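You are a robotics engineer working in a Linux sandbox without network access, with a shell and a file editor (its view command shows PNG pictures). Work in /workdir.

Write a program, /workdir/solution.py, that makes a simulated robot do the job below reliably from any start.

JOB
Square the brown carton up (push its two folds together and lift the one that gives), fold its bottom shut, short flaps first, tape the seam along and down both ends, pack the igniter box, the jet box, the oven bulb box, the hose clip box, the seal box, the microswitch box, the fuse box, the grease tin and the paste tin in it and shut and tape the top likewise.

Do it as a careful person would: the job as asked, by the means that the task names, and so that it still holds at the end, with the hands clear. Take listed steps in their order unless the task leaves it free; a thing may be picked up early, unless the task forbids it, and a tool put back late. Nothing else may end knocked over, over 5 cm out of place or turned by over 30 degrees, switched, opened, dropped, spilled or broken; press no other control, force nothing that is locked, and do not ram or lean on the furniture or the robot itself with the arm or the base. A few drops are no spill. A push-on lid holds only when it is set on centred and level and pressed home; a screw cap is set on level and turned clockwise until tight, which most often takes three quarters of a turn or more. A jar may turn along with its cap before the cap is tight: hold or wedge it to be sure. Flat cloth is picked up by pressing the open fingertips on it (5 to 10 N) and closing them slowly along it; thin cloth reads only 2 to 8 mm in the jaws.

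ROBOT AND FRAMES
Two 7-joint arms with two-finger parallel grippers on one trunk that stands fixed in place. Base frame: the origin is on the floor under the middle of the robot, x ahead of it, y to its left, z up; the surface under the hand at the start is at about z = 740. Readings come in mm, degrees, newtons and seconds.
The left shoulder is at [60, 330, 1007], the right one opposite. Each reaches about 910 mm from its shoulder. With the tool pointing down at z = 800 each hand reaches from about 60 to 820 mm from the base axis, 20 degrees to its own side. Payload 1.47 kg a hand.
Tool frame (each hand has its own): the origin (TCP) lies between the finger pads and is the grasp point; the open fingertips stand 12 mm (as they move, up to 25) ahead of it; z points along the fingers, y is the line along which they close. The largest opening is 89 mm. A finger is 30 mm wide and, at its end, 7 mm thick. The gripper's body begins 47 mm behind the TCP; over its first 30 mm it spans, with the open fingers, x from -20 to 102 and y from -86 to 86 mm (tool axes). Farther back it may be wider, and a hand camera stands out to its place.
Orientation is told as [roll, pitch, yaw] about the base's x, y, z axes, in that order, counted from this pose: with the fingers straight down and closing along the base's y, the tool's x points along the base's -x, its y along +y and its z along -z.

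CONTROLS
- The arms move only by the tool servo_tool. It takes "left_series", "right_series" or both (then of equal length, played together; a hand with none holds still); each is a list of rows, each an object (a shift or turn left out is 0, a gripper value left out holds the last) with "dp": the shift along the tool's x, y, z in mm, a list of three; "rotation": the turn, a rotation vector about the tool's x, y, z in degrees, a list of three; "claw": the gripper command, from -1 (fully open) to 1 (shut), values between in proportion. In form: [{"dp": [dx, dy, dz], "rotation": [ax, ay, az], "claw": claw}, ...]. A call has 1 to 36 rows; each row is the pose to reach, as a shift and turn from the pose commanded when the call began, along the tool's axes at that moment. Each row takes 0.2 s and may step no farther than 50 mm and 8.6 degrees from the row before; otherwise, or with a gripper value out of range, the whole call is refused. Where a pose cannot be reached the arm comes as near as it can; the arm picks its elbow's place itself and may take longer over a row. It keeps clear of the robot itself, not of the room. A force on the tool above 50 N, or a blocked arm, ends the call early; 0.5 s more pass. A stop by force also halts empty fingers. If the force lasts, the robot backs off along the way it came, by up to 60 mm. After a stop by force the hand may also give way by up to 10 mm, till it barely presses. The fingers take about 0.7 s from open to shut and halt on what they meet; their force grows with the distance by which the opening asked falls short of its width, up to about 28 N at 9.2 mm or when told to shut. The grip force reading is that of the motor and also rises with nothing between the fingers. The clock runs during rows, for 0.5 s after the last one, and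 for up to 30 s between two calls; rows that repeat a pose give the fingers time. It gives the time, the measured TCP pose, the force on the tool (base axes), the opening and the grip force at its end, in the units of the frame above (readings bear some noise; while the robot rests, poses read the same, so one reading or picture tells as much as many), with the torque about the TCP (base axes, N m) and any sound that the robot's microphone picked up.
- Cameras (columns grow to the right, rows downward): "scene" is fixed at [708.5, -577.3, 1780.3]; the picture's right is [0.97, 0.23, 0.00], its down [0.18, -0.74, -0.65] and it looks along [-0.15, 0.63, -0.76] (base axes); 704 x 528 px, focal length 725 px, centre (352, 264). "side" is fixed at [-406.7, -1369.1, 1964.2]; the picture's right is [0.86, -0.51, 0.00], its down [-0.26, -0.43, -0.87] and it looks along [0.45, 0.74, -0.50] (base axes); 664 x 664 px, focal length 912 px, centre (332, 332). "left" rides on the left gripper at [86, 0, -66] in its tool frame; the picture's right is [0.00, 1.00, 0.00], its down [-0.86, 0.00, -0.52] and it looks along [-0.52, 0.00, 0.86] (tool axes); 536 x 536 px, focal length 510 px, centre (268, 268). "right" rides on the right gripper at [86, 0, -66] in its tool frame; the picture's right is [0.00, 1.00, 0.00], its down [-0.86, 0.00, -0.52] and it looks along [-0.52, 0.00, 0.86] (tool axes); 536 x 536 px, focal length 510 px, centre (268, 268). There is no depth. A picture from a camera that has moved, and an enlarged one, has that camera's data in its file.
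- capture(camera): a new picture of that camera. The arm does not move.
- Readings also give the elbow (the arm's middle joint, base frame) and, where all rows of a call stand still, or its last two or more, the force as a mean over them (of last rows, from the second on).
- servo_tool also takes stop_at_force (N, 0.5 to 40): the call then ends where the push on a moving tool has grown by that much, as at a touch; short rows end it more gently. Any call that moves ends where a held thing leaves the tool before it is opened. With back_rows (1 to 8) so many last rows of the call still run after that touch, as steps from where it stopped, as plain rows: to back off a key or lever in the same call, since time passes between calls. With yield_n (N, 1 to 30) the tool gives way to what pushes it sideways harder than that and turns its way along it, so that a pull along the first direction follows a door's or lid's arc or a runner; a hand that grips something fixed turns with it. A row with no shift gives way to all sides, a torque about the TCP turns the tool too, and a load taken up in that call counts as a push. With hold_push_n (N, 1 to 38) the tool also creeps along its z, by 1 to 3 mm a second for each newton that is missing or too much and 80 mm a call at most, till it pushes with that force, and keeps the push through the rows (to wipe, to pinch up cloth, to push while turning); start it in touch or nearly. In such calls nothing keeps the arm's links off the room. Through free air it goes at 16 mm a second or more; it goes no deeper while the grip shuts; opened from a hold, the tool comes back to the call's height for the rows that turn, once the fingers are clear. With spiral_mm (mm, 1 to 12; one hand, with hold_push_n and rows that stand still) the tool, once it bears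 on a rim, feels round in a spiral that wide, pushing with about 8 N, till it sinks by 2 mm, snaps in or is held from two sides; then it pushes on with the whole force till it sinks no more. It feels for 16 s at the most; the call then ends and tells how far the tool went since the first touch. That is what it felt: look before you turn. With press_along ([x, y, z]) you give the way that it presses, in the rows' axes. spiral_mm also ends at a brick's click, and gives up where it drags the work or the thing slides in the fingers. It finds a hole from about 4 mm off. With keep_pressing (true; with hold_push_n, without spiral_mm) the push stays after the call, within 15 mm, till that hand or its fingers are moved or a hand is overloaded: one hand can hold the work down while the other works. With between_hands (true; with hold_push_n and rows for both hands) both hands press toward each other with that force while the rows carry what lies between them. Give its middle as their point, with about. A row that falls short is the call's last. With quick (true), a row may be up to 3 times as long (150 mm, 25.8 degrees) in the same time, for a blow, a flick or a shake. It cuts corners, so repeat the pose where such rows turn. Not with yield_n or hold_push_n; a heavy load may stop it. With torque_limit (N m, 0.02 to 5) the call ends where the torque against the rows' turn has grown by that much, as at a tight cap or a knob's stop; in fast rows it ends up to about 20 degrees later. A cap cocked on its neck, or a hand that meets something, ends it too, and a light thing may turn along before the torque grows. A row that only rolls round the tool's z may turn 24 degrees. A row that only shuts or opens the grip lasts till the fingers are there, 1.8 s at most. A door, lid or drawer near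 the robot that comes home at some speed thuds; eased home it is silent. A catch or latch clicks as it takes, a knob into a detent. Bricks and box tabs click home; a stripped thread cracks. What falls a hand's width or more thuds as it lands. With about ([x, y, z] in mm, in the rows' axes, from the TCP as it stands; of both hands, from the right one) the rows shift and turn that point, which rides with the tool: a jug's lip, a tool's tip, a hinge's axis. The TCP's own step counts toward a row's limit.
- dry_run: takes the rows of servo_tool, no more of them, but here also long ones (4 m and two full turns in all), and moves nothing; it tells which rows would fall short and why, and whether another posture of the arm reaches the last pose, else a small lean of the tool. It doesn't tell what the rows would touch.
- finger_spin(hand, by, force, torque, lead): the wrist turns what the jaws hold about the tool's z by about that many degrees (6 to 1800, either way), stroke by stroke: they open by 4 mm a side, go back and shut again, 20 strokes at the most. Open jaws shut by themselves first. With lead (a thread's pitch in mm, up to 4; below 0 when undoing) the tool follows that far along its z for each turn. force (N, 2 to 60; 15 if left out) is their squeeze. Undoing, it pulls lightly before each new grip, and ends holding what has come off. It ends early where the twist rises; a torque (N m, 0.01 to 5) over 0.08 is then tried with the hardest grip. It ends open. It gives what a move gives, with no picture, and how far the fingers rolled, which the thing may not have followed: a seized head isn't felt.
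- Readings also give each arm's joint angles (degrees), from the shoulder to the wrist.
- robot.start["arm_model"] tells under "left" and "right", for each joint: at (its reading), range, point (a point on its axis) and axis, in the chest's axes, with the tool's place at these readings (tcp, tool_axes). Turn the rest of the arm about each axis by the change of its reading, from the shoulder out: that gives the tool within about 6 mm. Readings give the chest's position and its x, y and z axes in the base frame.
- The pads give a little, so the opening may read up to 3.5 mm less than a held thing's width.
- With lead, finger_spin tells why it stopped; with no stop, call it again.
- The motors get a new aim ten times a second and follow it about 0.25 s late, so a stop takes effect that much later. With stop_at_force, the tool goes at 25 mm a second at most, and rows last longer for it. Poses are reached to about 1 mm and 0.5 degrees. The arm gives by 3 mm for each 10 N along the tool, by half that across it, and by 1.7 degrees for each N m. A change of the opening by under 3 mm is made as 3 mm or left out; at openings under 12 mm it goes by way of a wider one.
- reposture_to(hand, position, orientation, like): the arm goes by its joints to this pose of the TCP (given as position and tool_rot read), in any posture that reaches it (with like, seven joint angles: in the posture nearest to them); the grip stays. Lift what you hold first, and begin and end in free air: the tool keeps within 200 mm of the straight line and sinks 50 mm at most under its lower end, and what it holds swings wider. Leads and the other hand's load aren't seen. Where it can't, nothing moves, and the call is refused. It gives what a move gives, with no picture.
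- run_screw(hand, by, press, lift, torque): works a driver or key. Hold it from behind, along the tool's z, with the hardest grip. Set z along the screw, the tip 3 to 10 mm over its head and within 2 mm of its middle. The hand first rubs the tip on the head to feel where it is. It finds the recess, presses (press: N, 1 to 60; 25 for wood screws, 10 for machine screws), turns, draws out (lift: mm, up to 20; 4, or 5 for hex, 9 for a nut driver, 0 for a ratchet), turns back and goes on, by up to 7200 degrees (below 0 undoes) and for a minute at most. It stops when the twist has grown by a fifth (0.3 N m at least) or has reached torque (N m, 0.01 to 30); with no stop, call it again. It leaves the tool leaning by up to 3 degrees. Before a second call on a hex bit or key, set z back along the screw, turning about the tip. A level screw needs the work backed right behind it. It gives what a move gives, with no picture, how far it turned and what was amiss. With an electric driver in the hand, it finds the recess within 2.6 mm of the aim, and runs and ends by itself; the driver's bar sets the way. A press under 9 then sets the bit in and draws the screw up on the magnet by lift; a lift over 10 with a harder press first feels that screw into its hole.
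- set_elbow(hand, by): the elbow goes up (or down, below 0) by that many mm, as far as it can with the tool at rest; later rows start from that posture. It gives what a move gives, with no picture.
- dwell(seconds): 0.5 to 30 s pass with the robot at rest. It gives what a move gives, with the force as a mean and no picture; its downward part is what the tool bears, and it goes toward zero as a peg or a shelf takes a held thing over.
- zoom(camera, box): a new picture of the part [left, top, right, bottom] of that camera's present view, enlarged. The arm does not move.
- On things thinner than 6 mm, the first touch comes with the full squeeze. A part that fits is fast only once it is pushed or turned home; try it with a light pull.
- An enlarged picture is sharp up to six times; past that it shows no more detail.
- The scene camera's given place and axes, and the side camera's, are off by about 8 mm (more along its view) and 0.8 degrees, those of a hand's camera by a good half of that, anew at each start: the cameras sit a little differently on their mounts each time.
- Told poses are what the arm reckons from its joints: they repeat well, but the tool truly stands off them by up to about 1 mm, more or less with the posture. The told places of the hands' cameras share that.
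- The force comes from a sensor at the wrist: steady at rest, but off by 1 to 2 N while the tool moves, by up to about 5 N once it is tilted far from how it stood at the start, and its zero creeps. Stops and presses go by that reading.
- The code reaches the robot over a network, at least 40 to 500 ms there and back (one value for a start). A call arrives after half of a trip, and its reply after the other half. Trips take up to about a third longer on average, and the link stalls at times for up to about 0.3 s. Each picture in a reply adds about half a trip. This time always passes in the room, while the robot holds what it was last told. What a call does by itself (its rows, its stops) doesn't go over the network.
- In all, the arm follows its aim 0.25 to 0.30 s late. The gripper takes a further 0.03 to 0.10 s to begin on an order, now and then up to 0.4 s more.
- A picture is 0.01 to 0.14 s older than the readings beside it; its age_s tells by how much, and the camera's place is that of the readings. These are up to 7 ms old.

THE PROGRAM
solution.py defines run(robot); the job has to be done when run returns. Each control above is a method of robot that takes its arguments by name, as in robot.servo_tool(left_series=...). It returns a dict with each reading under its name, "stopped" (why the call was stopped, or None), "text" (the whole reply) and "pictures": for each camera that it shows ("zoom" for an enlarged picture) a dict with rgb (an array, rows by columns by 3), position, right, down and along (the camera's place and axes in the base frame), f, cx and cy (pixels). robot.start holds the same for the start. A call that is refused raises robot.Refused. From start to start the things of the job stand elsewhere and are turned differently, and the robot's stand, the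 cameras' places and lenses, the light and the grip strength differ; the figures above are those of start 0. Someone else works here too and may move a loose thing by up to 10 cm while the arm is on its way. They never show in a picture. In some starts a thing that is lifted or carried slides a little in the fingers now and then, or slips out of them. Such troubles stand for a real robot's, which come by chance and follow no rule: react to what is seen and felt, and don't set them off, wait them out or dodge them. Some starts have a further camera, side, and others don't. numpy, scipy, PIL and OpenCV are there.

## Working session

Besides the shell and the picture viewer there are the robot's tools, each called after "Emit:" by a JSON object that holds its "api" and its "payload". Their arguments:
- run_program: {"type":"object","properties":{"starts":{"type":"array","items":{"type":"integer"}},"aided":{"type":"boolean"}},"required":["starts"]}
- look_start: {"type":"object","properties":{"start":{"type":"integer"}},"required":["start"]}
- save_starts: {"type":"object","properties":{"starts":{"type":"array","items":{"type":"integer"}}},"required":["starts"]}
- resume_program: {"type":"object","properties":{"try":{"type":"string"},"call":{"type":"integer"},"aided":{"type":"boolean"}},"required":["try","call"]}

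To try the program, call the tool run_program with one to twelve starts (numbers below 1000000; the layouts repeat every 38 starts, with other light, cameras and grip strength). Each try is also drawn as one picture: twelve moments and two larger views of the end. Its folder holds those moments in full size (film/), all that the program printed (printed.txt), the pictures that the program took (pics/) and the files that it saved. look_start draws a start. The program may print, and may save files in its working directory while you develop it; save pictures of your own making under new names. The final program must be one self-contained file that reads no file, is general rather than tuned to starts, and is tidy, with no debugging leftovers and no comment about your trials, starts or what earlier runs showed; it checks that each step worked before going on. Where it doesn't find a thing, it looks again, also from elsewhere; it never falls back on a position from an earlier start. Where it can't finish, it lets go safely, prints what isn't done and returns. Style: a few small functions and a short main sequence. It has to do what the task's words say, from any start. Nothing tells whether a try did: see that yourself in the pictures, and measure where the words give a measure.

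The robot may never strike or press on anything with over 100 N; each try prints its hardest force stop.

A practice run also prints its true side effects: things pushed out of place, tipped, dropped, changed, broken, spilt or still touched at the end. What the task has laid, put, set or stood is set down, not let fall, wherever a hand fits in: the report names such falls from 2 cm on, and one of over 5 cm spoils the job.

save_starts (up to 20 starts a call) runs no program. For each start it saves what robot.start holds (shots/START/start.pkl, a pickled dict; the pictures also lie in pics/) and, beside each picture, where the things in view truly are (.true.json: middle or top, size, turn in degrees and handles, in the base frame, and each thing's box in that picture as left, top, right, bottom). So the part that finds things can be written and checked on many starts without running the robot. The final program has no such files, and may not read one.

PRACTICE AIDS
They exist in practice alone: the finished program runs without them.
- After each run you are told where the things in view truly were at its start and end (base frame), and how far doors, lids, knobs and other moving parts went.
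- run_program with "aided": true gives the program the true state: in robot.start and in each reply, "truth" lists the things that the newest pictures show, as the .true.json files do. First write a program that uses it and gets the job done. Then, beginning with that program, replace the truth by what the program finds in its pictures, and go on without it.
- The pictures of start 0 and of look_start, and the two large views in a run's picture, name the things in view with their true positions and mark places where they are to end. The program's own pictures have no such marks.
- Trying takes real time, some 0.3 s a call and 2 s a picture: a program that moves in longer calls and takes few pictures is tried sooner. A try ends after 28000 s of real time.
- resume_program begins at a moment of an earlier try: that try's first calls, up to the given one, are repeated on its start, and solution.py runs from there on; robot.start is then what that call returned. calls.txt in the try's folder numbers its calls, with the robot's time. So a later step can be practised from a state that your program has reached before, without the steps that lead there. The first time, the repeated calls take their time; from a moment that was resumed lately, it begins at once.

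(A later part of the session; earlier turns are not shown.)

```bash
cd /workdir && cat src/p1.py && cat src/p6.py
```

```text
"""Square a flat carton up, shut and tape its bottom, pack nine things in it, shut and tape its top."""
import collections
import contextlib
import functools
import itertools

import cv2
import numpy as np
from scipy.ndimage import gaussian_filter1d, map_coordinates
from scipy.optimize import least_squares
from scipy.spatial.transform import Rotation as Rot

X, Y, Z = np.eye(3)
TABLE = 740.0
CLEAR = TABLE + 305                     # a hand this high passes over everything
DOWN = np.diag([-1.0, 1.0, -1.0])       # the tool's axes at roll = pitch = yaw = 0
HANDS = ("left", "right")
SHOULDER = {"left": np.array([60.0, 330, 1007]), "right": np.array([60.0, -330, 1007])}
WRIST, WRIST_OFFSET = 247.0, 76.0       # from the TCP back to the wrist, and from there aside to the forearm
REACH = 632.0                           # from the shoulder to the forearm's end, with the elbow still bent


class Trouble(Exception):
    """A step did not work."""


class Slipped(Trouble):
    """What a hand carried has left it."""


# ---------------------------------------------------------------- geometry

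def vec(*values):
    return np.array(values, float)


def unit(v):
    return np.asarray(v, float) / np.linalg.norm(v)


def cos(degrees):
    return np.cos(np.radians(degrees))


def sin(degrees):
    return np.sin(np.radians(degrees))


def turned(axis, degrees):
    return Rot.from_rotvec(unit(axis) * degrees, degrees=True).as_matrix()


def heading(degrees):
    return vec(cos(degrees), sin(degrees), 0)


def bearing(v):
    return np.degrees(np.arctan2(v[1], v[0]))


def wrap(angle, period=360):
    return (angle + period / 2) % period - period / 2


def block(xs, ys, zs, spacing):
    spans = [np.linspace(*span, int(np.ptp(span) / spacing) + 2) for span in (xs, ys, zs)]
    return np.stack(np.meshgrid(*spans), -1).reshape(-1, 3)


def axes(z, x):
    """Tool axes with the fingers along z and the camera on the side x."""
    z = unit(z)
    x = unit(x - z * (x @ z))
    return np.c_[x, np.cross(z, x), z]


def leaning(inward, tilt, down=-Z):
    """Tool axes with the fingers tilted toward inward and the camera on the outer side."""
    return axes(down * cos(tilt) + inward * sin(tilt), -inward)


def tip(width):
    """How far the fingertips stand ahead of the TCP at an opening."""
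    return np.interp(width, [0, 30, 44, 58, 75, 89], [24.5, 24.3, 23, 21, 17, 12])


def placed(point, rotation, local):
    """The pose that brings a point of the tool to a point of the room."""
    return point - rotation @ local, rotation


def shifted(pose, by):
    return pose[0] + by, pose[1]


def apart(one, other):
    """How far two poses differ, in mm plus five for each degree."""
    return np.linalg.norm(one[0] - other[0]) + 5 * np.degrees(Rot.from_matrix(one[1].T @ other[1]).magnitude())


def stretch(hand, pose):
    """How far the arm has to stretch for a pose."""
    arm = pose[0] - WRIST * pose[1][:, 2] - SHOULDER[hand]
    return np.hypot(arm @ pose[1][:, 2], np.linalg.norm(np.cross(arm, pose[1][:, 2])) - WRIST_OFFSET)


def eased(hand, pose, pivot=tip(0) * Z):
    """The pose, tilted about a point of the tool toward the shoulder as far as the arm's reach needs."""
    point = pose[0] + pose[1] @ pivot
    axis = np.cross(pose[1] @ (pivot + WRIST * Z), point - SHOULDER[hand])
    for tilt in range(60):
        tilted = placed(point, turned(axis, tilt) @ pose[1], pivot)
        if stretch(hand, tilted) < REACH:
            break
    return tilted


def above(poses, height=CLEAR):
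    return {hand: eased(hand, (vec(*p[:2], max(height, p[2])), r)) for hand, (p, r) in poses.items()}


def swing_twist(hand, pose):
    """A pose as position, swing away from straight down and twist of the wrist from its middle."""
    position, rotation = pose
    axis = np.cross(-Z, rotation[:, 2])
    swing = axis / max(np.linalg.norm(axis), 1e-9) * np.arccos(np.clip(-rotation[2, 2], -1, 1))
    camera = bearing(Rot.from_rotvec(-swing).apply(rotation[:, 0]))
    outward = bearing(position - WRIST * rotation[:, 2] - SHOULDER[hand])
    return np.r_[position, np.degrees(swing), outward + wrap(camera - outward)], outward


def straight(hand, start, goal, seventh=0):
    """Both ends of a straight move, with the twist counted so that the last joint (now at seventh) stays in range."""
    (a, outward), (b, _) = swing_twist(hand, start), swing_twist(hand, goal)
    twist = seventh * (1 if hand == "left" else -1)
    if min(abs(twist), abs(a[6] - outward)) > 130:
        a[6] = outward + twist + wrap(a[6] - outward - twist)
    if apart((0, start[1]), (0, goal[1])) < 80:
        b[6] = a[6] + wrap(b[6] - a[6])
    return a, b


def route(start, goals, step, turn, seventh=None):
    """Lists of poses, by hand, that lead straight through the goals at step mm and turn degrees a row."""
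    paths = {hand: [] for hand in goals[0]}
    for goal in goals:
        ends = {hand: straight(hand, start[hand], goal[hand], seventh[hand] if seventh else 0) for hand in paths}
        count = max(max(np.linalg.norm((b - a)[:3]) / step, (np.linalg.norm((b - a)[3:6]) + abs(b[6] - a[6])) / turn)
                    for a, b in ends.values())
        for hand, (a, b) in ends.items():
            paths[hand] += [(v[:3], Rot.from_rotvec(v[3:6], degrees=True).as_matrix() @ turned(Z, v[6] + 180) @ DOWN)
                            for v in np.linspace(a, b, int(count) + 2)[1:]]
        start, seventh = goal, None
    return paths


# ---------------------------------------------------------------- motion

class Arm:
    """An arm's kinematics, to foresee the postures through which its controller will take it."""

    def __init__(self, hand, model, chest):
        self.hand, self.side = hand, 1 if hand == "left" else -1
        self.at, self.limits, self.axes = (np.array(model[key]) for key in ("at", "range", "axis"))
        self.points = np.array([*model["point"], model["tcp"]]) + chest
        self.tool = Rot.from_matrix(np.array(model["tool_axes"]).T).as_matrix()

    def chain(self, joints):
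        """A point on each joint's axis and last the TCP, the joints' axes, and the tool's axes."""
        frames = [np.eye(3)]
        for turn in Rot.from_rotvec(self.axes * (joints - self.at)[:, None], degrees=True).as_matrix():
            frames.append(frames[-1] @ turn)
        links = np.einsum("kij,kj->ki", frames[1:], np.diff(self.points, axis=0))
        return (np.cumsum([self.points[0], *links], axis=0), np.einsum("kij,kj->ki", frames[1:], self.axes),
                frames[-1] @ self.tool)

    def reach(self, joints, pose, rounds=6):
        """The joint angles that the least motion leads to, and by how many mm they miss the pose."""
        for _ in range(rounds):
            points, shafts, tool = self.chain(joints)
            error = np.r_[(pose[0] - points[7]) / 300, Rot.from_matrix(pose[1] @ tool.T).as_rotvec()]
            if np.linalg.norm(error) < 0.002:
                break
            rates = np.c_[np.cross(shafts, points[7] - points[:7]) / 300, shafts]
            change = np.degrees(rates @ np.linalg.solve(rates.T @ rates + 0.0003 * np.eye(6), error))
            joints = joints + change * min(1, 20 / abs(change).max())
        return joints, 300 * np.linalg.norm(error)

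    def strain(self, joints, up=0 * Z):
        """Grows as a joint nears its stop, the elbow folds up, sinks or sticks out, or the tool's direction up tips over."""
        points, _, tool = self.chain(joints)
        out = points[3, 1] - 345 if self.hand == "left" else (-470 - points[3, 1]) / 2
        margin = np.minimum(joints - self.limits[:, 0], self.limits[:, 1] - joints).min()
        return max(0, 4 * (12 - margin), 10 * (joints[3] - 168), out, (1120 - points[3, 2]) / 2, -30 - 150 * (tool @ up)[2])

    def way(self, now, goal, step):
        """Postures that lead from now to goal without the hand sinking. A wrist that turns over is held straight."""
        stages, lowest = [now, goal], min(self.chain(joints)[0][7, 2] for joints in (now, goal)) - 10
        if abs(now[4] - goal[4]) > 100:
            stages[1:1] = [np.r_[joints[:5], 10, joints[6]] for joints in stages]
        for first, last in zip(stages, stages[1:]):
            for joints in np.linspace(first, last, int((abs(last - first) / (1, 1, 1, 1, 1, 1, 3)).max() / step) + 2)[1:]:
                while self.chain(joints)[0][7, 2] < lowest and joints[3] > 60:
                    joints[3] -= 4
                yield joints

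    def strains(self, first, path):
        """The strains along a path. It is run several times with a jitter, for a straight wrist may turn either way."""
        noise = np.random.default_rng(0)
        for jitter in (0, 1, 1, 1):
            joints, straightest = first, 90
            for pose in path:
                before, (joints, miss) = joints, self.reach(joints + noise.normal(0, jitter, 7), pose)
                straightest = min(straightest, joints[5])
                yield max(5 * (miss - 1), self.strain(joints), (abs(joints - before).max() - 15) / 2)
            if straightest > 25:
                return

    def posture(self, now, path, up):
        """The posture at the path's first pose from which the arm follows the rest with the least strain."""
        twisted, outward = swing_twist(self.hand, path[0])
        best = np.inf, now
        for (fifth, sixth), inward in itertools.product([(0, 60), (0, -30), (110, 40), (-110, 40)], [0, 25, -25, 50, -50, 75]):
            seed = vec(inward - self.side * outward, 20, -inward, 100, fifth, sixth,
                       wrap(self.side * (twisted[6] - outward) - fifth))
            first = self.reach(seed, path[0], 30)[0]
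            cost, twist = 0, (abs(first[2]) + abs(first[4])) / 20
            for strain in itertools.chain((self.strain(joints, up) for joints in self.way(now, first, 20)),
                                          self.strains(first, path)):
                cost = max(cost, strain + twist)
                if cost > best[0]:
                    break
            best = min(best, (cost, first), key=lambda pair: pair[0])
            if best[0] < 4:
                break
        if best[0] > 25: say("strain", self.hand, round(best[0]), best[1].round())  #D
        return best[1]


class Bot:
    """Keeps track of both hands' commanded poses and moves them in the base frame."""

    def __init__(self, robot):
        self.robot, self.heard, self.width, self.carrying = robot, "", {}, None
        self.last = robot.start
        if "arm_model" not in self.last: import pickle; self.last = dict(robot.dwell(seconds=0.5), arm_model=pickle.loads(MODEL))  #D
        self.arms = {hand: Arm(hand, self.last["arm_model"][hand], self.last["chest position"]) for hand in HANDS}
        self.aim, self.gains = {hand: self.pose(hand) for hand in HANDS}, dict.fromkeys(HANDS, 1)
        self.mounts = {hand: calibrate(robot.start["pictures"][hand], self.pose(hand)) for hand in HANDS} if not RESUME else {}

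    def pose(self, hand):
        rotation = Rot.from_euler("xyz", self.last[hand + "_tool_rot"], degrees=True).as_matrix()
        return vec(*self.last[hand + "_position"]), rotation @ DOWN

    def joints(self, hand):
        return vec(*self.last[hand + "_joint angles"])

    def force(self, hand):
        return vec(*self.last[hand + "_wrist_force"])

    def opening(self, hand):
        return self.last[hand + "_grip_width"]

    def note(self, reply):
        self.last = reply
        if "heard" in reply["text"] and set(reply["text"].split("heard:")[1].split("\n")[0].replace(",", " ").split()) - {"rip"}: log(self, "SOUND")  #D
        self.heard += " ".join(line for line in reply["text"].splitlines() if "heard" in line)

    def wait(self, seconds):
        self.note(self.robot.dwell(seconds=seconds))

    def look(self, hand):
        reply = self.robot.capture(camera=hand)
        keep(self, hand, reply)  #D
        return View(reply["pictures"][hand], self.mounts[hand], self.gains[hand])

    def rows(self, hand, path):
        position, rotation = self.aim[hand]
        claw = {"claw": float(np.clip(1 - self.width[hand] / 44.5, -1, 1))} if hand in self.width else {}
        return [dict(dp=(rotation.T @ (p - position)).tolist(),
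                     rotation=Rot.from_matrix(rotation.T @ r).as_rotvec(degrees=True).tolist(), **claw)
                for p, r in path]

    def play(self, paths, **options):
        """Plays equally long lists of poses. Returns at a touch that was asked for; other stops raise Trouble."""
        first, count = 0, len(next(iter(paths.values())))
        while first < count:
            part = {hand: path[first:first + 36] for hand, path in paths.items()}
            before = self.last, dict(self.aim)  #D
            resting = {hand: self.pose(hand) for hand in HANDS if hand not in part}
            self.note(self.robot.servo_tool(**{hand + "_series": self.rows(hand, part[hand]) for hand in part}, **options))
            stopped = self.last["stopped"]
            record(self, before, part)  #D
            if (stopped and "as was asked" not in stopped) or "of reach" in self.last["text"]: log(self, "STOP")  #D
            for hand in resting if stopped else ():     # a stop also takes the push out of a resting hand
                paths, self.aim[hand] = {**paths, hand: [self.aim[hand]] * count}, resting[hand]
            for hand, path in part.items():
                miss = np.linalg.norm(self.pose(hand)[0] - path[-1][0]) * (hand + " hand out of reach" in self.last["text"])
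                self.aim[hand] = self.pose(hand) if stopped or miss > 3 else path[-1]
                stopped = stopped or (miss > 9 and f"the {hand} hand could not reach its goal")
            if not stopped:
                first += 36
            elif "as was asked" in stopped:
                return
            else:
                self.stop(stopped)
                first += int(np.argmin([sum(apart(self.aim[hand], part[hand][row]) for hand in part)
                                        for row in range(min(36, count - first))]))

    def stop(self, reason):
        """Raises what a stop means. It means nothing if empty fingers merely left what they had pressed on."""
        if "left the tool" not in reason:
            raise Trouble(reason)
        if self.carrying and self.last[self.carrying + "_grasp_force"] < 3 or f"{self.carrying} hand" in reason:
            self.carrying = None
            raise Slipped(reason)

    def move(self, *goals, step=40, turn=7, widths=None, **options):
        """Goes straight through the goals, each a dict of poses by hand, at step mm and turn degrees a row."""
        self.width.update(widths or {})
        self.play(route(self.aim, goals, step, turn, {hand: self.joints(hand)[6] for hand in HANDS}), **options)

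    def approach(self, *goals, newtons=8, **options):
        """A move on which nothing should be in the way."""
        self.move(*goals, step=5, stop_at_force=newtons, **options)
        if self.last["stopped"]:
            raise Trouble("something was in the hand's way")

    def grip(self, hand, width):
        self.width[hand] = width
        self.play({hand: [self.aim[hand]] * 3})

    def lift(self, *hands, height=CLEAR):
        self.move(above({hand: self.aim[hand] for hand in hands}, height), step=25)

    def press(self, hand, toward, newtons, unloaded, give):
        """Moves the hand along toward till it pushes that hard; returns how far it went. give is in mm a newton."""
        total = 0.0
        for _ in range(6):
            missing = newtons + (self.force(hand) - unloaded) @ toward
            if abs(missing) < 0.1 * newtons:
                return total
            total += give * missing
            self.move({hand: shifted(self.aim[hand], give * missing * toward)}, step=3)
            if hand == "right": log(self, f"  press {total:.1f}")  #D
        if abs(newtons + (self.force(hand) - unloaded) @ toward) > 0.4 * newtons:
            raise Trouble(f"the {hand} hand did not meet the carton")
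        return total

    def fly(self, goal, *later, widths=None):
        """Goes by the joints from one high pose to another, into a posture that suits the later goals too."""
        for hand, path in route(goal, (goal, *later), 25, 5).items():
            arm, now = self.arms[hand], self.joints(hand)
            up = GUN_GRIP[2] * (self.carrying == hand == "right")
            for joints in arm.way(now, arm.posture(now, path, up), 45):
                points, _, tool = arm.chain(joints)
                self.reposture(hand, (points[7], tool), joints)
        self.move(goal, widths=widths)

    def reposture(self, hand, pose, joints):
        orientation = Rot.from_matrix(pose[1] @ DOWN).as_euler("xyz", degrees=True)
        try:
            self.note(self.robot.reposture_to(hand=hand, position=pose[0].tolist(), orientation=orientation.tolist(),
                                              like=joints.tolist()))
        except self.robot.Refused as refusal:
            say("refused", hand, joints.round(), self.joints(hand), refusal)  #D
            return
        self.aim[hand] = pose
        if self.last["stopped"]:
            self.aim = {hand: self.pose(hand) for hand in HANDS}
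            self.stop(self.last["stopped"])

    def let_go(self):
        """Sets down what a hand carries, right where it is, and backs off."""
        hand, self.carrying = self.carrying, None
        if hand:
            with contextlib.suppress(Trouble):
                self.move({hand: shifted(self.aim[hand], (TABLE - self.aim[hand][0][2]) * Z)}, step=5, stop_at_force=4)
                self.grip(hand, self.opening(hand) + 8)
        self.back_off()

    def back_off(self):
        """Draws both hands back along their fingers and lifts them, as far as they will go."""
        low = {hand: shifted(pose, -40 * pose[1][:, 2]) for hand, pose in self.aim.items() if pose[0][2] < CLEAR}
        with contextlib.suppress(Trouble):
            self.move(low or self.aim, step=10)
        for hand in HANDS:
            with contextlib.suppress(Trouble):
                self.lift(hand)

    def park(self, *hands):
        """Lifts the hands and takes them aside."""
        self.lift(*hands)
        self.fly({hand: (vec(450, 300 if hand == "left" else -330, CLEAR + 40), axes(-Z, X)) for hand in hands})

# ---------------------------------------------------------------- the job

Room = collections.namedtuple("Room", "flat gun board")     # the carton as it lay, the gun's place, the board


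def find_things(bot):
    bot.park("right")
    bot.lift("left")
    place = seek(bot, "left", "carton", carton_shape(FLAT), TINTED_TAN, vec(550, 75, 180), 220, 60, 580)
    bot.gains["left"] = balance(bot.look("left"), place)
    true_aim(bot, place)
    flat = find_carton(bot, Carton(place, FLAT))
    gun = find_gun(bot, vec(flat.place[0], flat.place[1] - 280, 0))
    return Room(flat, gun, find_board(bot.robot.start["pictures"]["scene"], flat))


def bench(flat, forward, yaw=165):
    """Where to work: on the ground that the flat carton leaves free, and in good reach of both hands."""
    near = min(flat.at(a, c, 0)[0] for a in (-126, 126) for c in (-185, 185))
    return vec(max(near + 80, np.clip(flat.place[0] + forward, 485, 540)), flat.place[1] - 45, yaw)


def bring(bot, box, place):
    for _ in range(2):
        if np.hypot(*(box.place - place)[:2]) > 20 or abs(box.place[2] - place[2]) > 6:
            box = work(bot, box, Carton(place, box.form), shift)
    return box


def stand_up(bot, box, room):
    box = work(bot, box, Carton(box.place, Form("on end", OPEN, OPEN)), square_up)
    box = work(bot, box, Carton(bench(room.flat, -20, 180), Form("up", OPEN, OPEN)), tumble, 0, 20, 27)
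    return bring(bot, box, bench(room.flat, 70))


def fold_shut(bot, box, _):
    box = work(bot, box, box.with_flaps((89, box.form.upper[1])), fold_short_flaps)
    return work(bot, box, box.with_flaps(HALF_SHUT), fold_long_flaps)


def seal(bot, box, room):
    """Tapes the seam till the tape reaches well down both ends."""
    for _ in range(3):
        box = bring(bot, box, bench(room.flat, 70 if box.form.lower == OPEN else 90))
        box = work(bot, box, box.with_flaps(SHUT), tape, room.gun)
        lengths = [tape_length(bot, box, end) for end in (1, -1)]
        say("LENGTHS", lengths)  #D
        if min(lengths) > 35:
            return box
    raise Trouble("the tape does not reach down both ends")


def turn_upright(bot, box, room):
    x, y, _ = bench(room.flat, 30) - 34 * box.a
    midway = vec(x, y, np.clip(180 - y / 7, 165, 195))      # turned so that neither wrist comes near its shoulder
    box = work(bot, box, Carton(midway, Form("on end", SHUT, OPEN)), tumble, 0, 2, 35)
    return work(bot, box, Carton(bench(room.flat, -20, 175), Form("up", OPEN, SHUT)), tumble, 26, 20, 57)


def fill(bot, box, room):
    """Packs the items. To get at one that lies on or under a flap, it raises the flaps and moves the carton aside."""
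    packer, site, aside = Packer(bot, box, room.flat, room.board), box.place, box.place + 50 * box.c
    for _ in range(4 * len(ITEMS)):
        stuck = packer.stuck(box)
        drop.box = box  #D
        if stuck: say("STUCK", stuck)  #D
        if stuck and box.form.upper == SPREAD:
            box = bring(bot, work(bot, box, box.with_flaps(OPEN), fold_long_flaps), aside)
        elif stuck and stuck[0] not in packer.pieces:
            raise Trouble(f"the {stuck[0]} was not found")
        elif not stuck and box.form.upper == OPEN:
            box = bring(bot, box, site)
            box = work(bot, box, box.with_flaps(SPREAD), spread_long_flaps)
        elif not packer.waiting():
            watch(bot, "left", box.at(0, 0, 40), 330, -60); inside(box)  #D
            return find_carton(bot, box)
        else:
            try:
                packer.move(box, (stuck or packer.waiting())[0])
            except Trouble as trouble:
                print(f"packing: {trouble}")
                log(bot, f"TROUBLE {trouble} {bot.pose('left')[0].round()}")  #D
                bot.let_go()
                packer.pieces.clear()
                box = find_carton(bot, box)
    raise Trouble("not packed: " + ", ".join(packer.waiting()))


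def run(robot):
    bot = Bot(robot)
    steps = [("square the carton up", stand_up), ("fold its bottom shut", fold_shut), ("tape its bottom", seal),
             ("turn it upright", turn_upright), ("pack it", fill), ("fold its top shut", fold_shut), ("tape its top", seal)]
    try:
        if RESUME: room, box = resume(bot, steps)  #D
        else:  #D
          room = find_things(bot)  #F        room = find_things(bot)
          box = room.flat  #F        box = room.flat
        while steps:
            if not stage(bot, room, box, 7 - len(steps)): break  #D
            box = steps[0][1](bot, box, room)
            steps.pop(0)
    except (Trouble, robot.Refused) as trouble:
        print(f"Stopped, because {trouble}. Not done: " + ", ".join(name for name, _ in steps))
        log(bot, f"TROUBLE FINAL {trouble}")  #D
        bot.let_go()
    with contextlib.suppress(Trouble):
        bot.park(*HANDS)
```

```bash
cd /workdir && cat src/p2.py
```

```text
# ---------------------------------------------------------------- the things of the job

# A colour is a list of ranges of hue, saturation and brightness.
TAN, ORANGE = [(28, 40, 0.4, 0.8, 0.1, 1)], [(14, 36, 0.6, 1, 0.42, 1)]
TINTED_TAN, CARD_RGB = [(22, 46, 0.27, 0.62, 0.35, 1)], vec(0.62, 0.488, 0.339)    # before and after the white balance
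RED = [(-12, 13, 0.5, 1, 0.2, 1), (-12, 9, 0.28, 1, 0.55, 1)]
BLACK = [(-20, 340, 0, 0.33, 0, 0.25), (-20, 340, 0, 0.2, 0, 0.37)]

# Width, length and height, the slot in the carton as a and c, and the colour.
Item = collections.namedtuple("Item", "size slot colour")
ITEMS = {
    "igniter box": Item((40, 55, 36), (23, -46), [(200, 240, 0.18, 1, 0.1, 1)]),
    "jet box": Item((36, 50, 28), (-48, 48), [(37, 60, 0.5, 1, 0.3, 1), (38, 60, 0.24, 1, 0.72, 1)]),
    "oven bulb box": Item((34, 56, 34), (25, 48), [(25, 70, 0, 0.23, 0.45, 1)]),
    "hose clip box": Item((42, 52, 32), (30, 2), [(75, 143, 0.11, 1, 0.1, 1)]),
    "seal box": Item((38, 48, 26), (-52, -46), [(15, 29, 0.58, 1, 0.35, 1), (15, 28, 0.28, 1, 0.68, 1)]),
    "microswitch box": Item((36, 54, 30), (-45, 2), [(250, 335, 0.08, 1, 0.3, 1), (250, 335, 0.18, 1, 0.1, 1)]),
    "fuse box": Item((36, 46, 24), (10, 47), [(143, 198, 0.16, 1, 0.1, 1)]),
    "grease tin": Item((44, 44, 32), (-7, -1), RED),
    "paste tin": Item((44, 44, 32), (10, -47), BLACK),
}

LONG, WIDE, HIGH, FLAP, CARD = 220.0, 150.0, 101.0, 75.0, 3.6   # between the creases; the card's thickness
HALF_LONG, HALF_WIDE = LONG / 2 + CARD, WIDE / 2 + CARD         # outside
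TAPE = 48.0
BOTTOM_UP, UPRIGHT = FLAP + HIGH + 2.8, HIGH + CARD             # height of the shut face over the table

# A form of the carton: which way it stands, and the angles of the short and long flaps above and below.
Form = collections.namedtuple("Form", "stand upper lower")
OPEN, SPREAD, HALF_SHUT, SHUT = (0, 0), (0, -61), (90, 46), (90, 90)
FLAT = Form("flat", OPEN, OPEN)

# Points of the tape gun as it lies: x from the handle to the roller, z up, origin in its middle.
GUN_HEIGHT = 29.0
ROLLER, ROLLER_RADIUS = vec(141.5, -50.5, 0), 12.0
BLADE, HANDLE = vec(130, -24, 0), vec(-56, -18.5, 3)


# A shape is a list of upright prisms, each an array of its base's and its top's corners, standing on z = 0.

def slab(corner, u, v, w):
    base = corner + np.array([0 * u, u, u + v, v])
    return np.array([base, base + w])


def drum(centre, radius, height):
    base = centre + radius * np.array([heading(angle) for angle in range(0, 360, 15)])
    return np.array([base, base + height * Z])


def gun_shape():
    return [drum(vec(34.5, 9.5, 5), 54.5, 48), drum(vec(34.5, 9.5, 53), 37, 1), drum(ROLLER + 5 * Z, ROLLER_RADIUS, 48),
            slab(vec(-154, -29.5, GUN_HEIGHT - 15), 120 * X, 22 * Y, 30 * Z)]


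def carton_shape(form):
    """The carton with its seam along x, or, if it is flat or on end, with its upper flaps toward -x."""
    side = WIDE * heading(2 if form.stand == "flat" else 90)
    corners = np.array([0 * X, LONG * X, LONG * X + side, side]) - (LONG * X + side) / 2
    panels = []
    for k in range(4):
        run = corners[(k + 1) % 4] - corners[k]
        along, out = unit(run), np.cross(unit(run), Z)
        panels.append(slab(corners[k] - HIGH / 2 * Z, run, HIGH * Z, CARD * out))
        for up, angles in ((Z, form.upper), (-Z, form.lower)):
            angle = angles[1 - k % 2]
            hinge = corners[k] + 3 * along + CARD / 2 * out + (HIGH / 2 - CARD * (k % 2)) * up
            thick = CARD * (out * cos(angle) + up * sin(angle))
            panels.append(slab(hinge - thick / 2, run - 6 * along, FLAP * (up * cos(angle) - out * sin(angle)), thick))
    if form.upper == SHUT:
        panels.append(slab(vec(-HALF_LONG, -TAPE / 2, (HIGH + CARD) / 2), 2 * HALF_LONG * X, TAPE * Y, Z))
    panels = np.array(panels) @ {"flat": np.c_[Z, X, Y], "on end": np.c_[-Z, Y, X]}.get(form.stand, np.eye(3))
    return list(panels - panels[..., 2].min() * Z)


# ---------------------------------------------------------------- seeing

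LENS, SIGHT = vec(86, 0, -66), unit(vec(-0.52, 0, 0.86))    # a hand's camera in its tool frame
FINGER_OUTLINE = [((14.7, 52.4, 0), (14.7, 52.4, 10)), ((14.8, 52, 11.5), (14.8, 47, 11.5)),
                  ((11.5, 44.5, 11.2), (-10.5, 44.5, 11.2)), ((-12.4, 43.7, 9), (-12.4, 43.7, -6))]
SURE = {"carton": 0.8, "tape gun": 0.8, "item": 0.95}       # scores from which a match is trusted
Match = collections.namedtuple("Match", "score place")      # a place is x, y and yaw


def put(points, place):
    return points @ turned(Z, place[2]).T + vec(place[0], place[1], TABLE)


def outline(shape, eye, spacing):
    """Points on those edges of a shape that can be seen from eye, and the edges' directions."""
    edges = [(ring[k - 1], ring[k]) for prism in shape for ring in prism for k in range(len(ring))]
    edges += [pair for prism in shape if prism.shape[1] == 4 for pair in zip(*prism)]
    first, last = np.array(edges).transpose(1, 0, 2)
    lengths = np.linalg.norm(last - first, axis=1)
    marks = np.arange(spacing / 2, lengths.sum(), spacing)
    edge = np.searchsorted(lengths.cumsum(), marks)
    directions = ((last - first) / lengths[:, None])[edge]
    points = last[edge] - directions * (lengths.cumsum()[edge] - marks)[:, None]
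    seen = np.ones(len(points), bool)
    for base, top in shape:
        rise, anchors = top[0] - base[0], np.r_[base, base[:1], top[:1]]
        normals = np.r_[np.cross(base - np.roll(base, 1, 0), rise), [rise, rise]]
        normals /= np.linalg.norm(normals, axis=1)[:, None] * np.sign(
            np.sum(normals * (anchors - (base + top).mean(0) / 2), axis=1))[:, None]
        outside, rate = points @ normals.T - np.sum(normals * anchors, axis=1) + 0.3, (eye - points) @ normals.T + 1e-9
        seen &= np.where(rate < 0, -outside / rate, 0).max(1).clip(0) >= np.where(rate > 0, -outside / rate, 1).min(1)
    return points[seen], directions[seen]


class View:
    """A hand camera's picture. mount is how far the camera is off its told place (mm, own axes) and aim (pixels).

    gains balance its colours. Shapes are sought on the table, or on the plane through the pose ground."""

    def __init__(self, picture, mount, gains=1, ground=(TABLE * Z, np.eye(3))):
        self.focus, self.centre = picture["f"], vec(picture["cx"], picture["cy"]) - 0.5 + mount[3:]
        self.frame = ground[1].T @ np.array([picture[key] for key in ("right", "down", "along")], float).T
        self.position = (vec(*picture["position"]) - ground[0]) @ ground[1] + TABLE * Z + self.frame @ mount[:3]
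        self.rgb = cv2.GaussianBlur(np.float32(picture["rgb"] / 255 * gains).clip(0, 1), (0, 0), 0.9)
        self.hsv = cv2.cvtColor(self.rgb, cv2.COLOR_RGB2HSV)
        self.hsv[..., 0] = (self.hsv[..., 0] + 20) % 360 - 20
        slopes = np.gradient(np.log(self.rgb + 0.1), axis=(1, 0))
        energy = [sum(((cos(angle) * slopes[0] + sin(angle) * slopes[1]) ** 2).transpose(2, 0, 1))
                  for angle in range(0, 180, 15)]
        self.edges = np.sqrt(np.float32(energy - 3 * np.roll(energy, 6, 0)).clip(0))   # by the direction across them
        self.barred = []    # solids in which nothing is sought
        self.raw = picture["rgb"]  #D

    def project(self, points):
        local = (points - self.position) @ self.frame
        return self.centre + self.focus * local[..., :2] / local[..., 2:].clip(20)

    def coloured(self, colour):
        return np.float32(np.any([cv2.inRange(self.hsv, vec(*span[::2]), vec(*span[1::2])) for span in colour], 0))

    def sample(self, layers, layer, pixels, beyond):
        """The layers' values at pixels; beyond stands in for what lies off the picture."""
        column, row = np.moveaxis(pixels.round().astype(int), -1, 0)
        height, width = layers.shape[1:]
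        inside = (column > 2) & (column < width - 3) & (row > 2) & (row < height - 3)
        return np.where(inside, layers[layer, row.clip(0, height - 1), column.clip(0, width - 1)], beyond)

    def trace(self, shape, place, spacing):
        """A placed shape's visible edge points, the direction across each in the picture, and its layer of edges."""
        points, directions = outline(shape, (self.position - put(0 * Z, place)) @ turned(Z, place[2]), spacing)
        run = self.project(put(points + directions, place)) - self.project(put(points, place))
        angles = np.degrees(np.arctan2(run[:, 0], -run[:, 1]))
        return points, np.c_[cos(angles), sin(angles)], (angles / 15).round().astype(int) % 12

    def search(self, shape, colour, guess, reach, swing, blur):
        """Tries places within reach mm and swing degrees of guess, blur pixels apart; returns the best, spread out."""
        middles = np.concatenate([np.broadcast_to(prism.mean((0, 1)), prism.shape).reshape(-1, 3) for prism in shape])
        corners = np.concatenate([prism.reshape(-1, 3) for prism in shape])
        inner = np.r_[0.25 * corners + 0.75 * middles, 0.7 * corners + 0.3 * middles]
        outer = (corners - corners.mean(0)) * (1.7, 1.7, 1) + corners.mean(0)
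        step = blur * np.linalg.norm(put(corners.mean(0), guess) - self.position) / self.focus
        radius = np.linalg.norm(corners[:, :2], axis=1).max()
        shifts = np.array([(x, y, 0) for x, y in itertools.product(*[ticks(reach, step)] * 2)])[:, None]
        marks = np.array([cv2.blur(cv2.dilate(edges / (edges + 0.04), np.ones((blur, blur))), (blur, blur)) for edges in self.edges])
        likeness = cv2.blur(self.coloured(colour), (blur, blur))[None]
        scores, yaws = [], guess[2] + ticks(swing, np.degrees(step / radius))
        for yaw in yaws:
            place = vec(*guess[:2], yaw)
            points, _, layer = self.trace(shape, place, radius / 10)
            scores.append(sum(weight * self.sample(*maps, self.project(put(local, place) + shifts), 0.25).mean(1)
                              for weight, maps, local in ((1, (marks, layer), points), (0.5, (likeness, 0), inner),
                                                          (-0.3, (likeness, 0), outer))))
        if self.barred:
            scores = np.array(scores) - (gaps(put(0 * Z, guess) + shifts[:, 0], self.barred) < 0)
        best = []
        for index in np.argsort(-np.max(scores, 0))[:300]:
            place = vec(*guess[:2] + shifts[index, 0, :2], yaws[np.argmax(scores, 0)[index]])
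            if len(best) < 3 and all(np.hypot(*(place - other.place)[:2]) > 2.5 * step for other in best):
                best.append(Match(np.max(scores, 0)[index], place))
        return best, step, np.degrees(step / radius)

    def snap(self, shape, place, span):
        """Pairs points of the shape's edges with the strongest edge within span pixels; tells how far off these lie."""
        radius = max(np.linalg.norm(prism[..., :2], axis=-1).max() for prism in shape)
        points, across, layer = self.trace(shape, place, radius / 25)
        offsets, pixels = np.arange(-span, span + 0.1, 0.25), self.project(put(points, place))
        probes = pixels[:, None] + offsets[:, None] * across[:, None]
        strength = map_coordinates(self.edges, [layer[:, None] + 0 * offsets, probes[..., 1], probes[..., 0]], order=1)
        strength = gaussian_filter1d(strength, 3, axis=1, mode="nearest")
        peak = (strength * np.exp(-(offsets / span) ** 2 / 2))[:, 1:-1] * (np.diff(np.sign(np.diff(strength)), axis=1) < 0)
        found = peak.max(1) > 0.015
        return points[found], across[found], probes[found, peak[found].argmax(1) + 1]

    def find(self, shape, colour, guess, reach, swing):
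        """The place near guess where the shape matches the picture best."""
        rough, step, turn = self.search(shape, colour, guess, reach, swing, 11)
        place = max((self.search(shape, colour, match.place, 1.3 * step, min(swing, max(1.3 * turn, 8)), 3)[0][0]
                     for match in rough), key=lambda match: match.score).place
        for span in (3, 2):
            points, across, pixels = self.snap(shape, place, span)

            def misses(change):
                offsets = np.sum((self.project(put(points, place + change)) - pixels) * across, axis=1)
                return np.r_[np.arctan(offsets), change / 20]
            place = place + least_squares(misses, np.zeros(3)).x
        return Match(self.search(shape, colour, place, 0, 0, 3)[0][0].score, place)


def ticks(span, step):
    return np.linspace(-span, span, 2 * int(np.ceil(span / step)) + 1)


def watch(bot, hand, target, distance, twist):
    """A view of the target; twist is the side from which it is seen, counted from the far side."""
    rotation, focus = axes(-Z, heading(bearing(target - SHOULDER[hand]) + twist)), LENS + distance * SIGHT
    bot.fly({hand: eased(hand, placed(target, rotation, focus), focus)}, widths={hand: 89})
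    return bot.look(hand)


def seek(bot, hand, name, shape, colour, guess, reach, swing, distance):
    """The place of a thing that is thought to be near guess; looks from several sides if need be."""
    side, middle = 1 if hand == "left" else -1, np.mean([prism.mean((0, 1)) for prism in shape], 0)
    for twist, farther in ((100, 0), (40, 60), (-70, 100), (100, 160)):
        view = watch(bot, hand, put(middle, guess), distance + farther, side * twist)
        match = view.find(shape, colour, guess, reach, swing)
        judge(name, match)  #D
        if match.score > SURE[name]:
            return match.place
    raise Trouble(f"the {name} was not found")


def balance(view, place):
    """The gains that give the flat carton at this place its known colour."""
    column, row = view.project(put(block((-40, 40), (-120, 120), (7, 7), 10), place)).astype(int).clip(0, len(view.rgb) - 1).T
    return CARD_RGB / np.median(view.rgb[row, column], 0)


def calibrate(picture, pose):
    """By how much a hand's camera sits off its told place, from where it sees the outline of its open fingers."""
    view = View(picture, np.zeros(5), ground=pose)
    line = np.concatenate([np.linspace(first, last, 14)[1:-1] for first, last in FINGER_OUTLINE])
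    points = np.array([line, line * (1, -1, 1)]) + TABLE * Z
    run = np.diff(view.project(points).reshape(2, -1, 12, 2), axis=2)[:, :, :1].repeat(12, 2).reshape(2, -1, 2)
    outward = run[..., ::-1] / np.linalg.norm(run, axis=2, keepdims=True) * [[(-1, 1)], [(1, -1)]]
    mount, brightness = np.zeros(3), np.log(view.hsv[..., 2] + 0.05)
    for reach, step in ((12, 1), (2.5, 0.4), (0.8, 0.1)):
        mounts = mount + np.array(list(itertools.product(ticks(reach, step), repeat=3)))
        pixels = view.project(points - (mounts @ view.frame.T)[:, None, None])
        outside, inside = (map_coordinates(brightness, (pixels + (1 + 3 * step) * way * outward).T[::-1], order=1, mode="nearest").T
                           for way in (1, -1))
        scores = np.tanh(outside - inside).mean((1, 2))
        mount = mounts[scores.argmax()]
    return np.r_[mount, 0, 0]


def true_aim(bot, place):
    """Corrects the left camera's aim, so that views from opposite sides agree on where the flat carton lies."""
    distance, fingers = 450, 110    # the camera is turned about the fingers, which it sees right already
    views = [watch(bot, "left", put(0 * Z, place), distance, twist) for twist in (-80, 100)]
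    scores, places = zip(*(view.find(carton_shape(FLAT), TAN, place, 25, 5) for view in views))
    for score, seen in zip(scores, places): judge("carton", Match(score, seen), FLAT)  #D
    if min(scores) > SURE["carton"]:
        errors = [view.project(put(0 * Z, seen)) - view.project(put(0 * Z, np.mean(places, 0))) for view, seen in zip(views, places)]
        error = np.mean(errors, 0) / (1 - fingers / distance)
        bot.mounts["left"] += np.r_[error * fingers / views[0].focus, 0, error]
```

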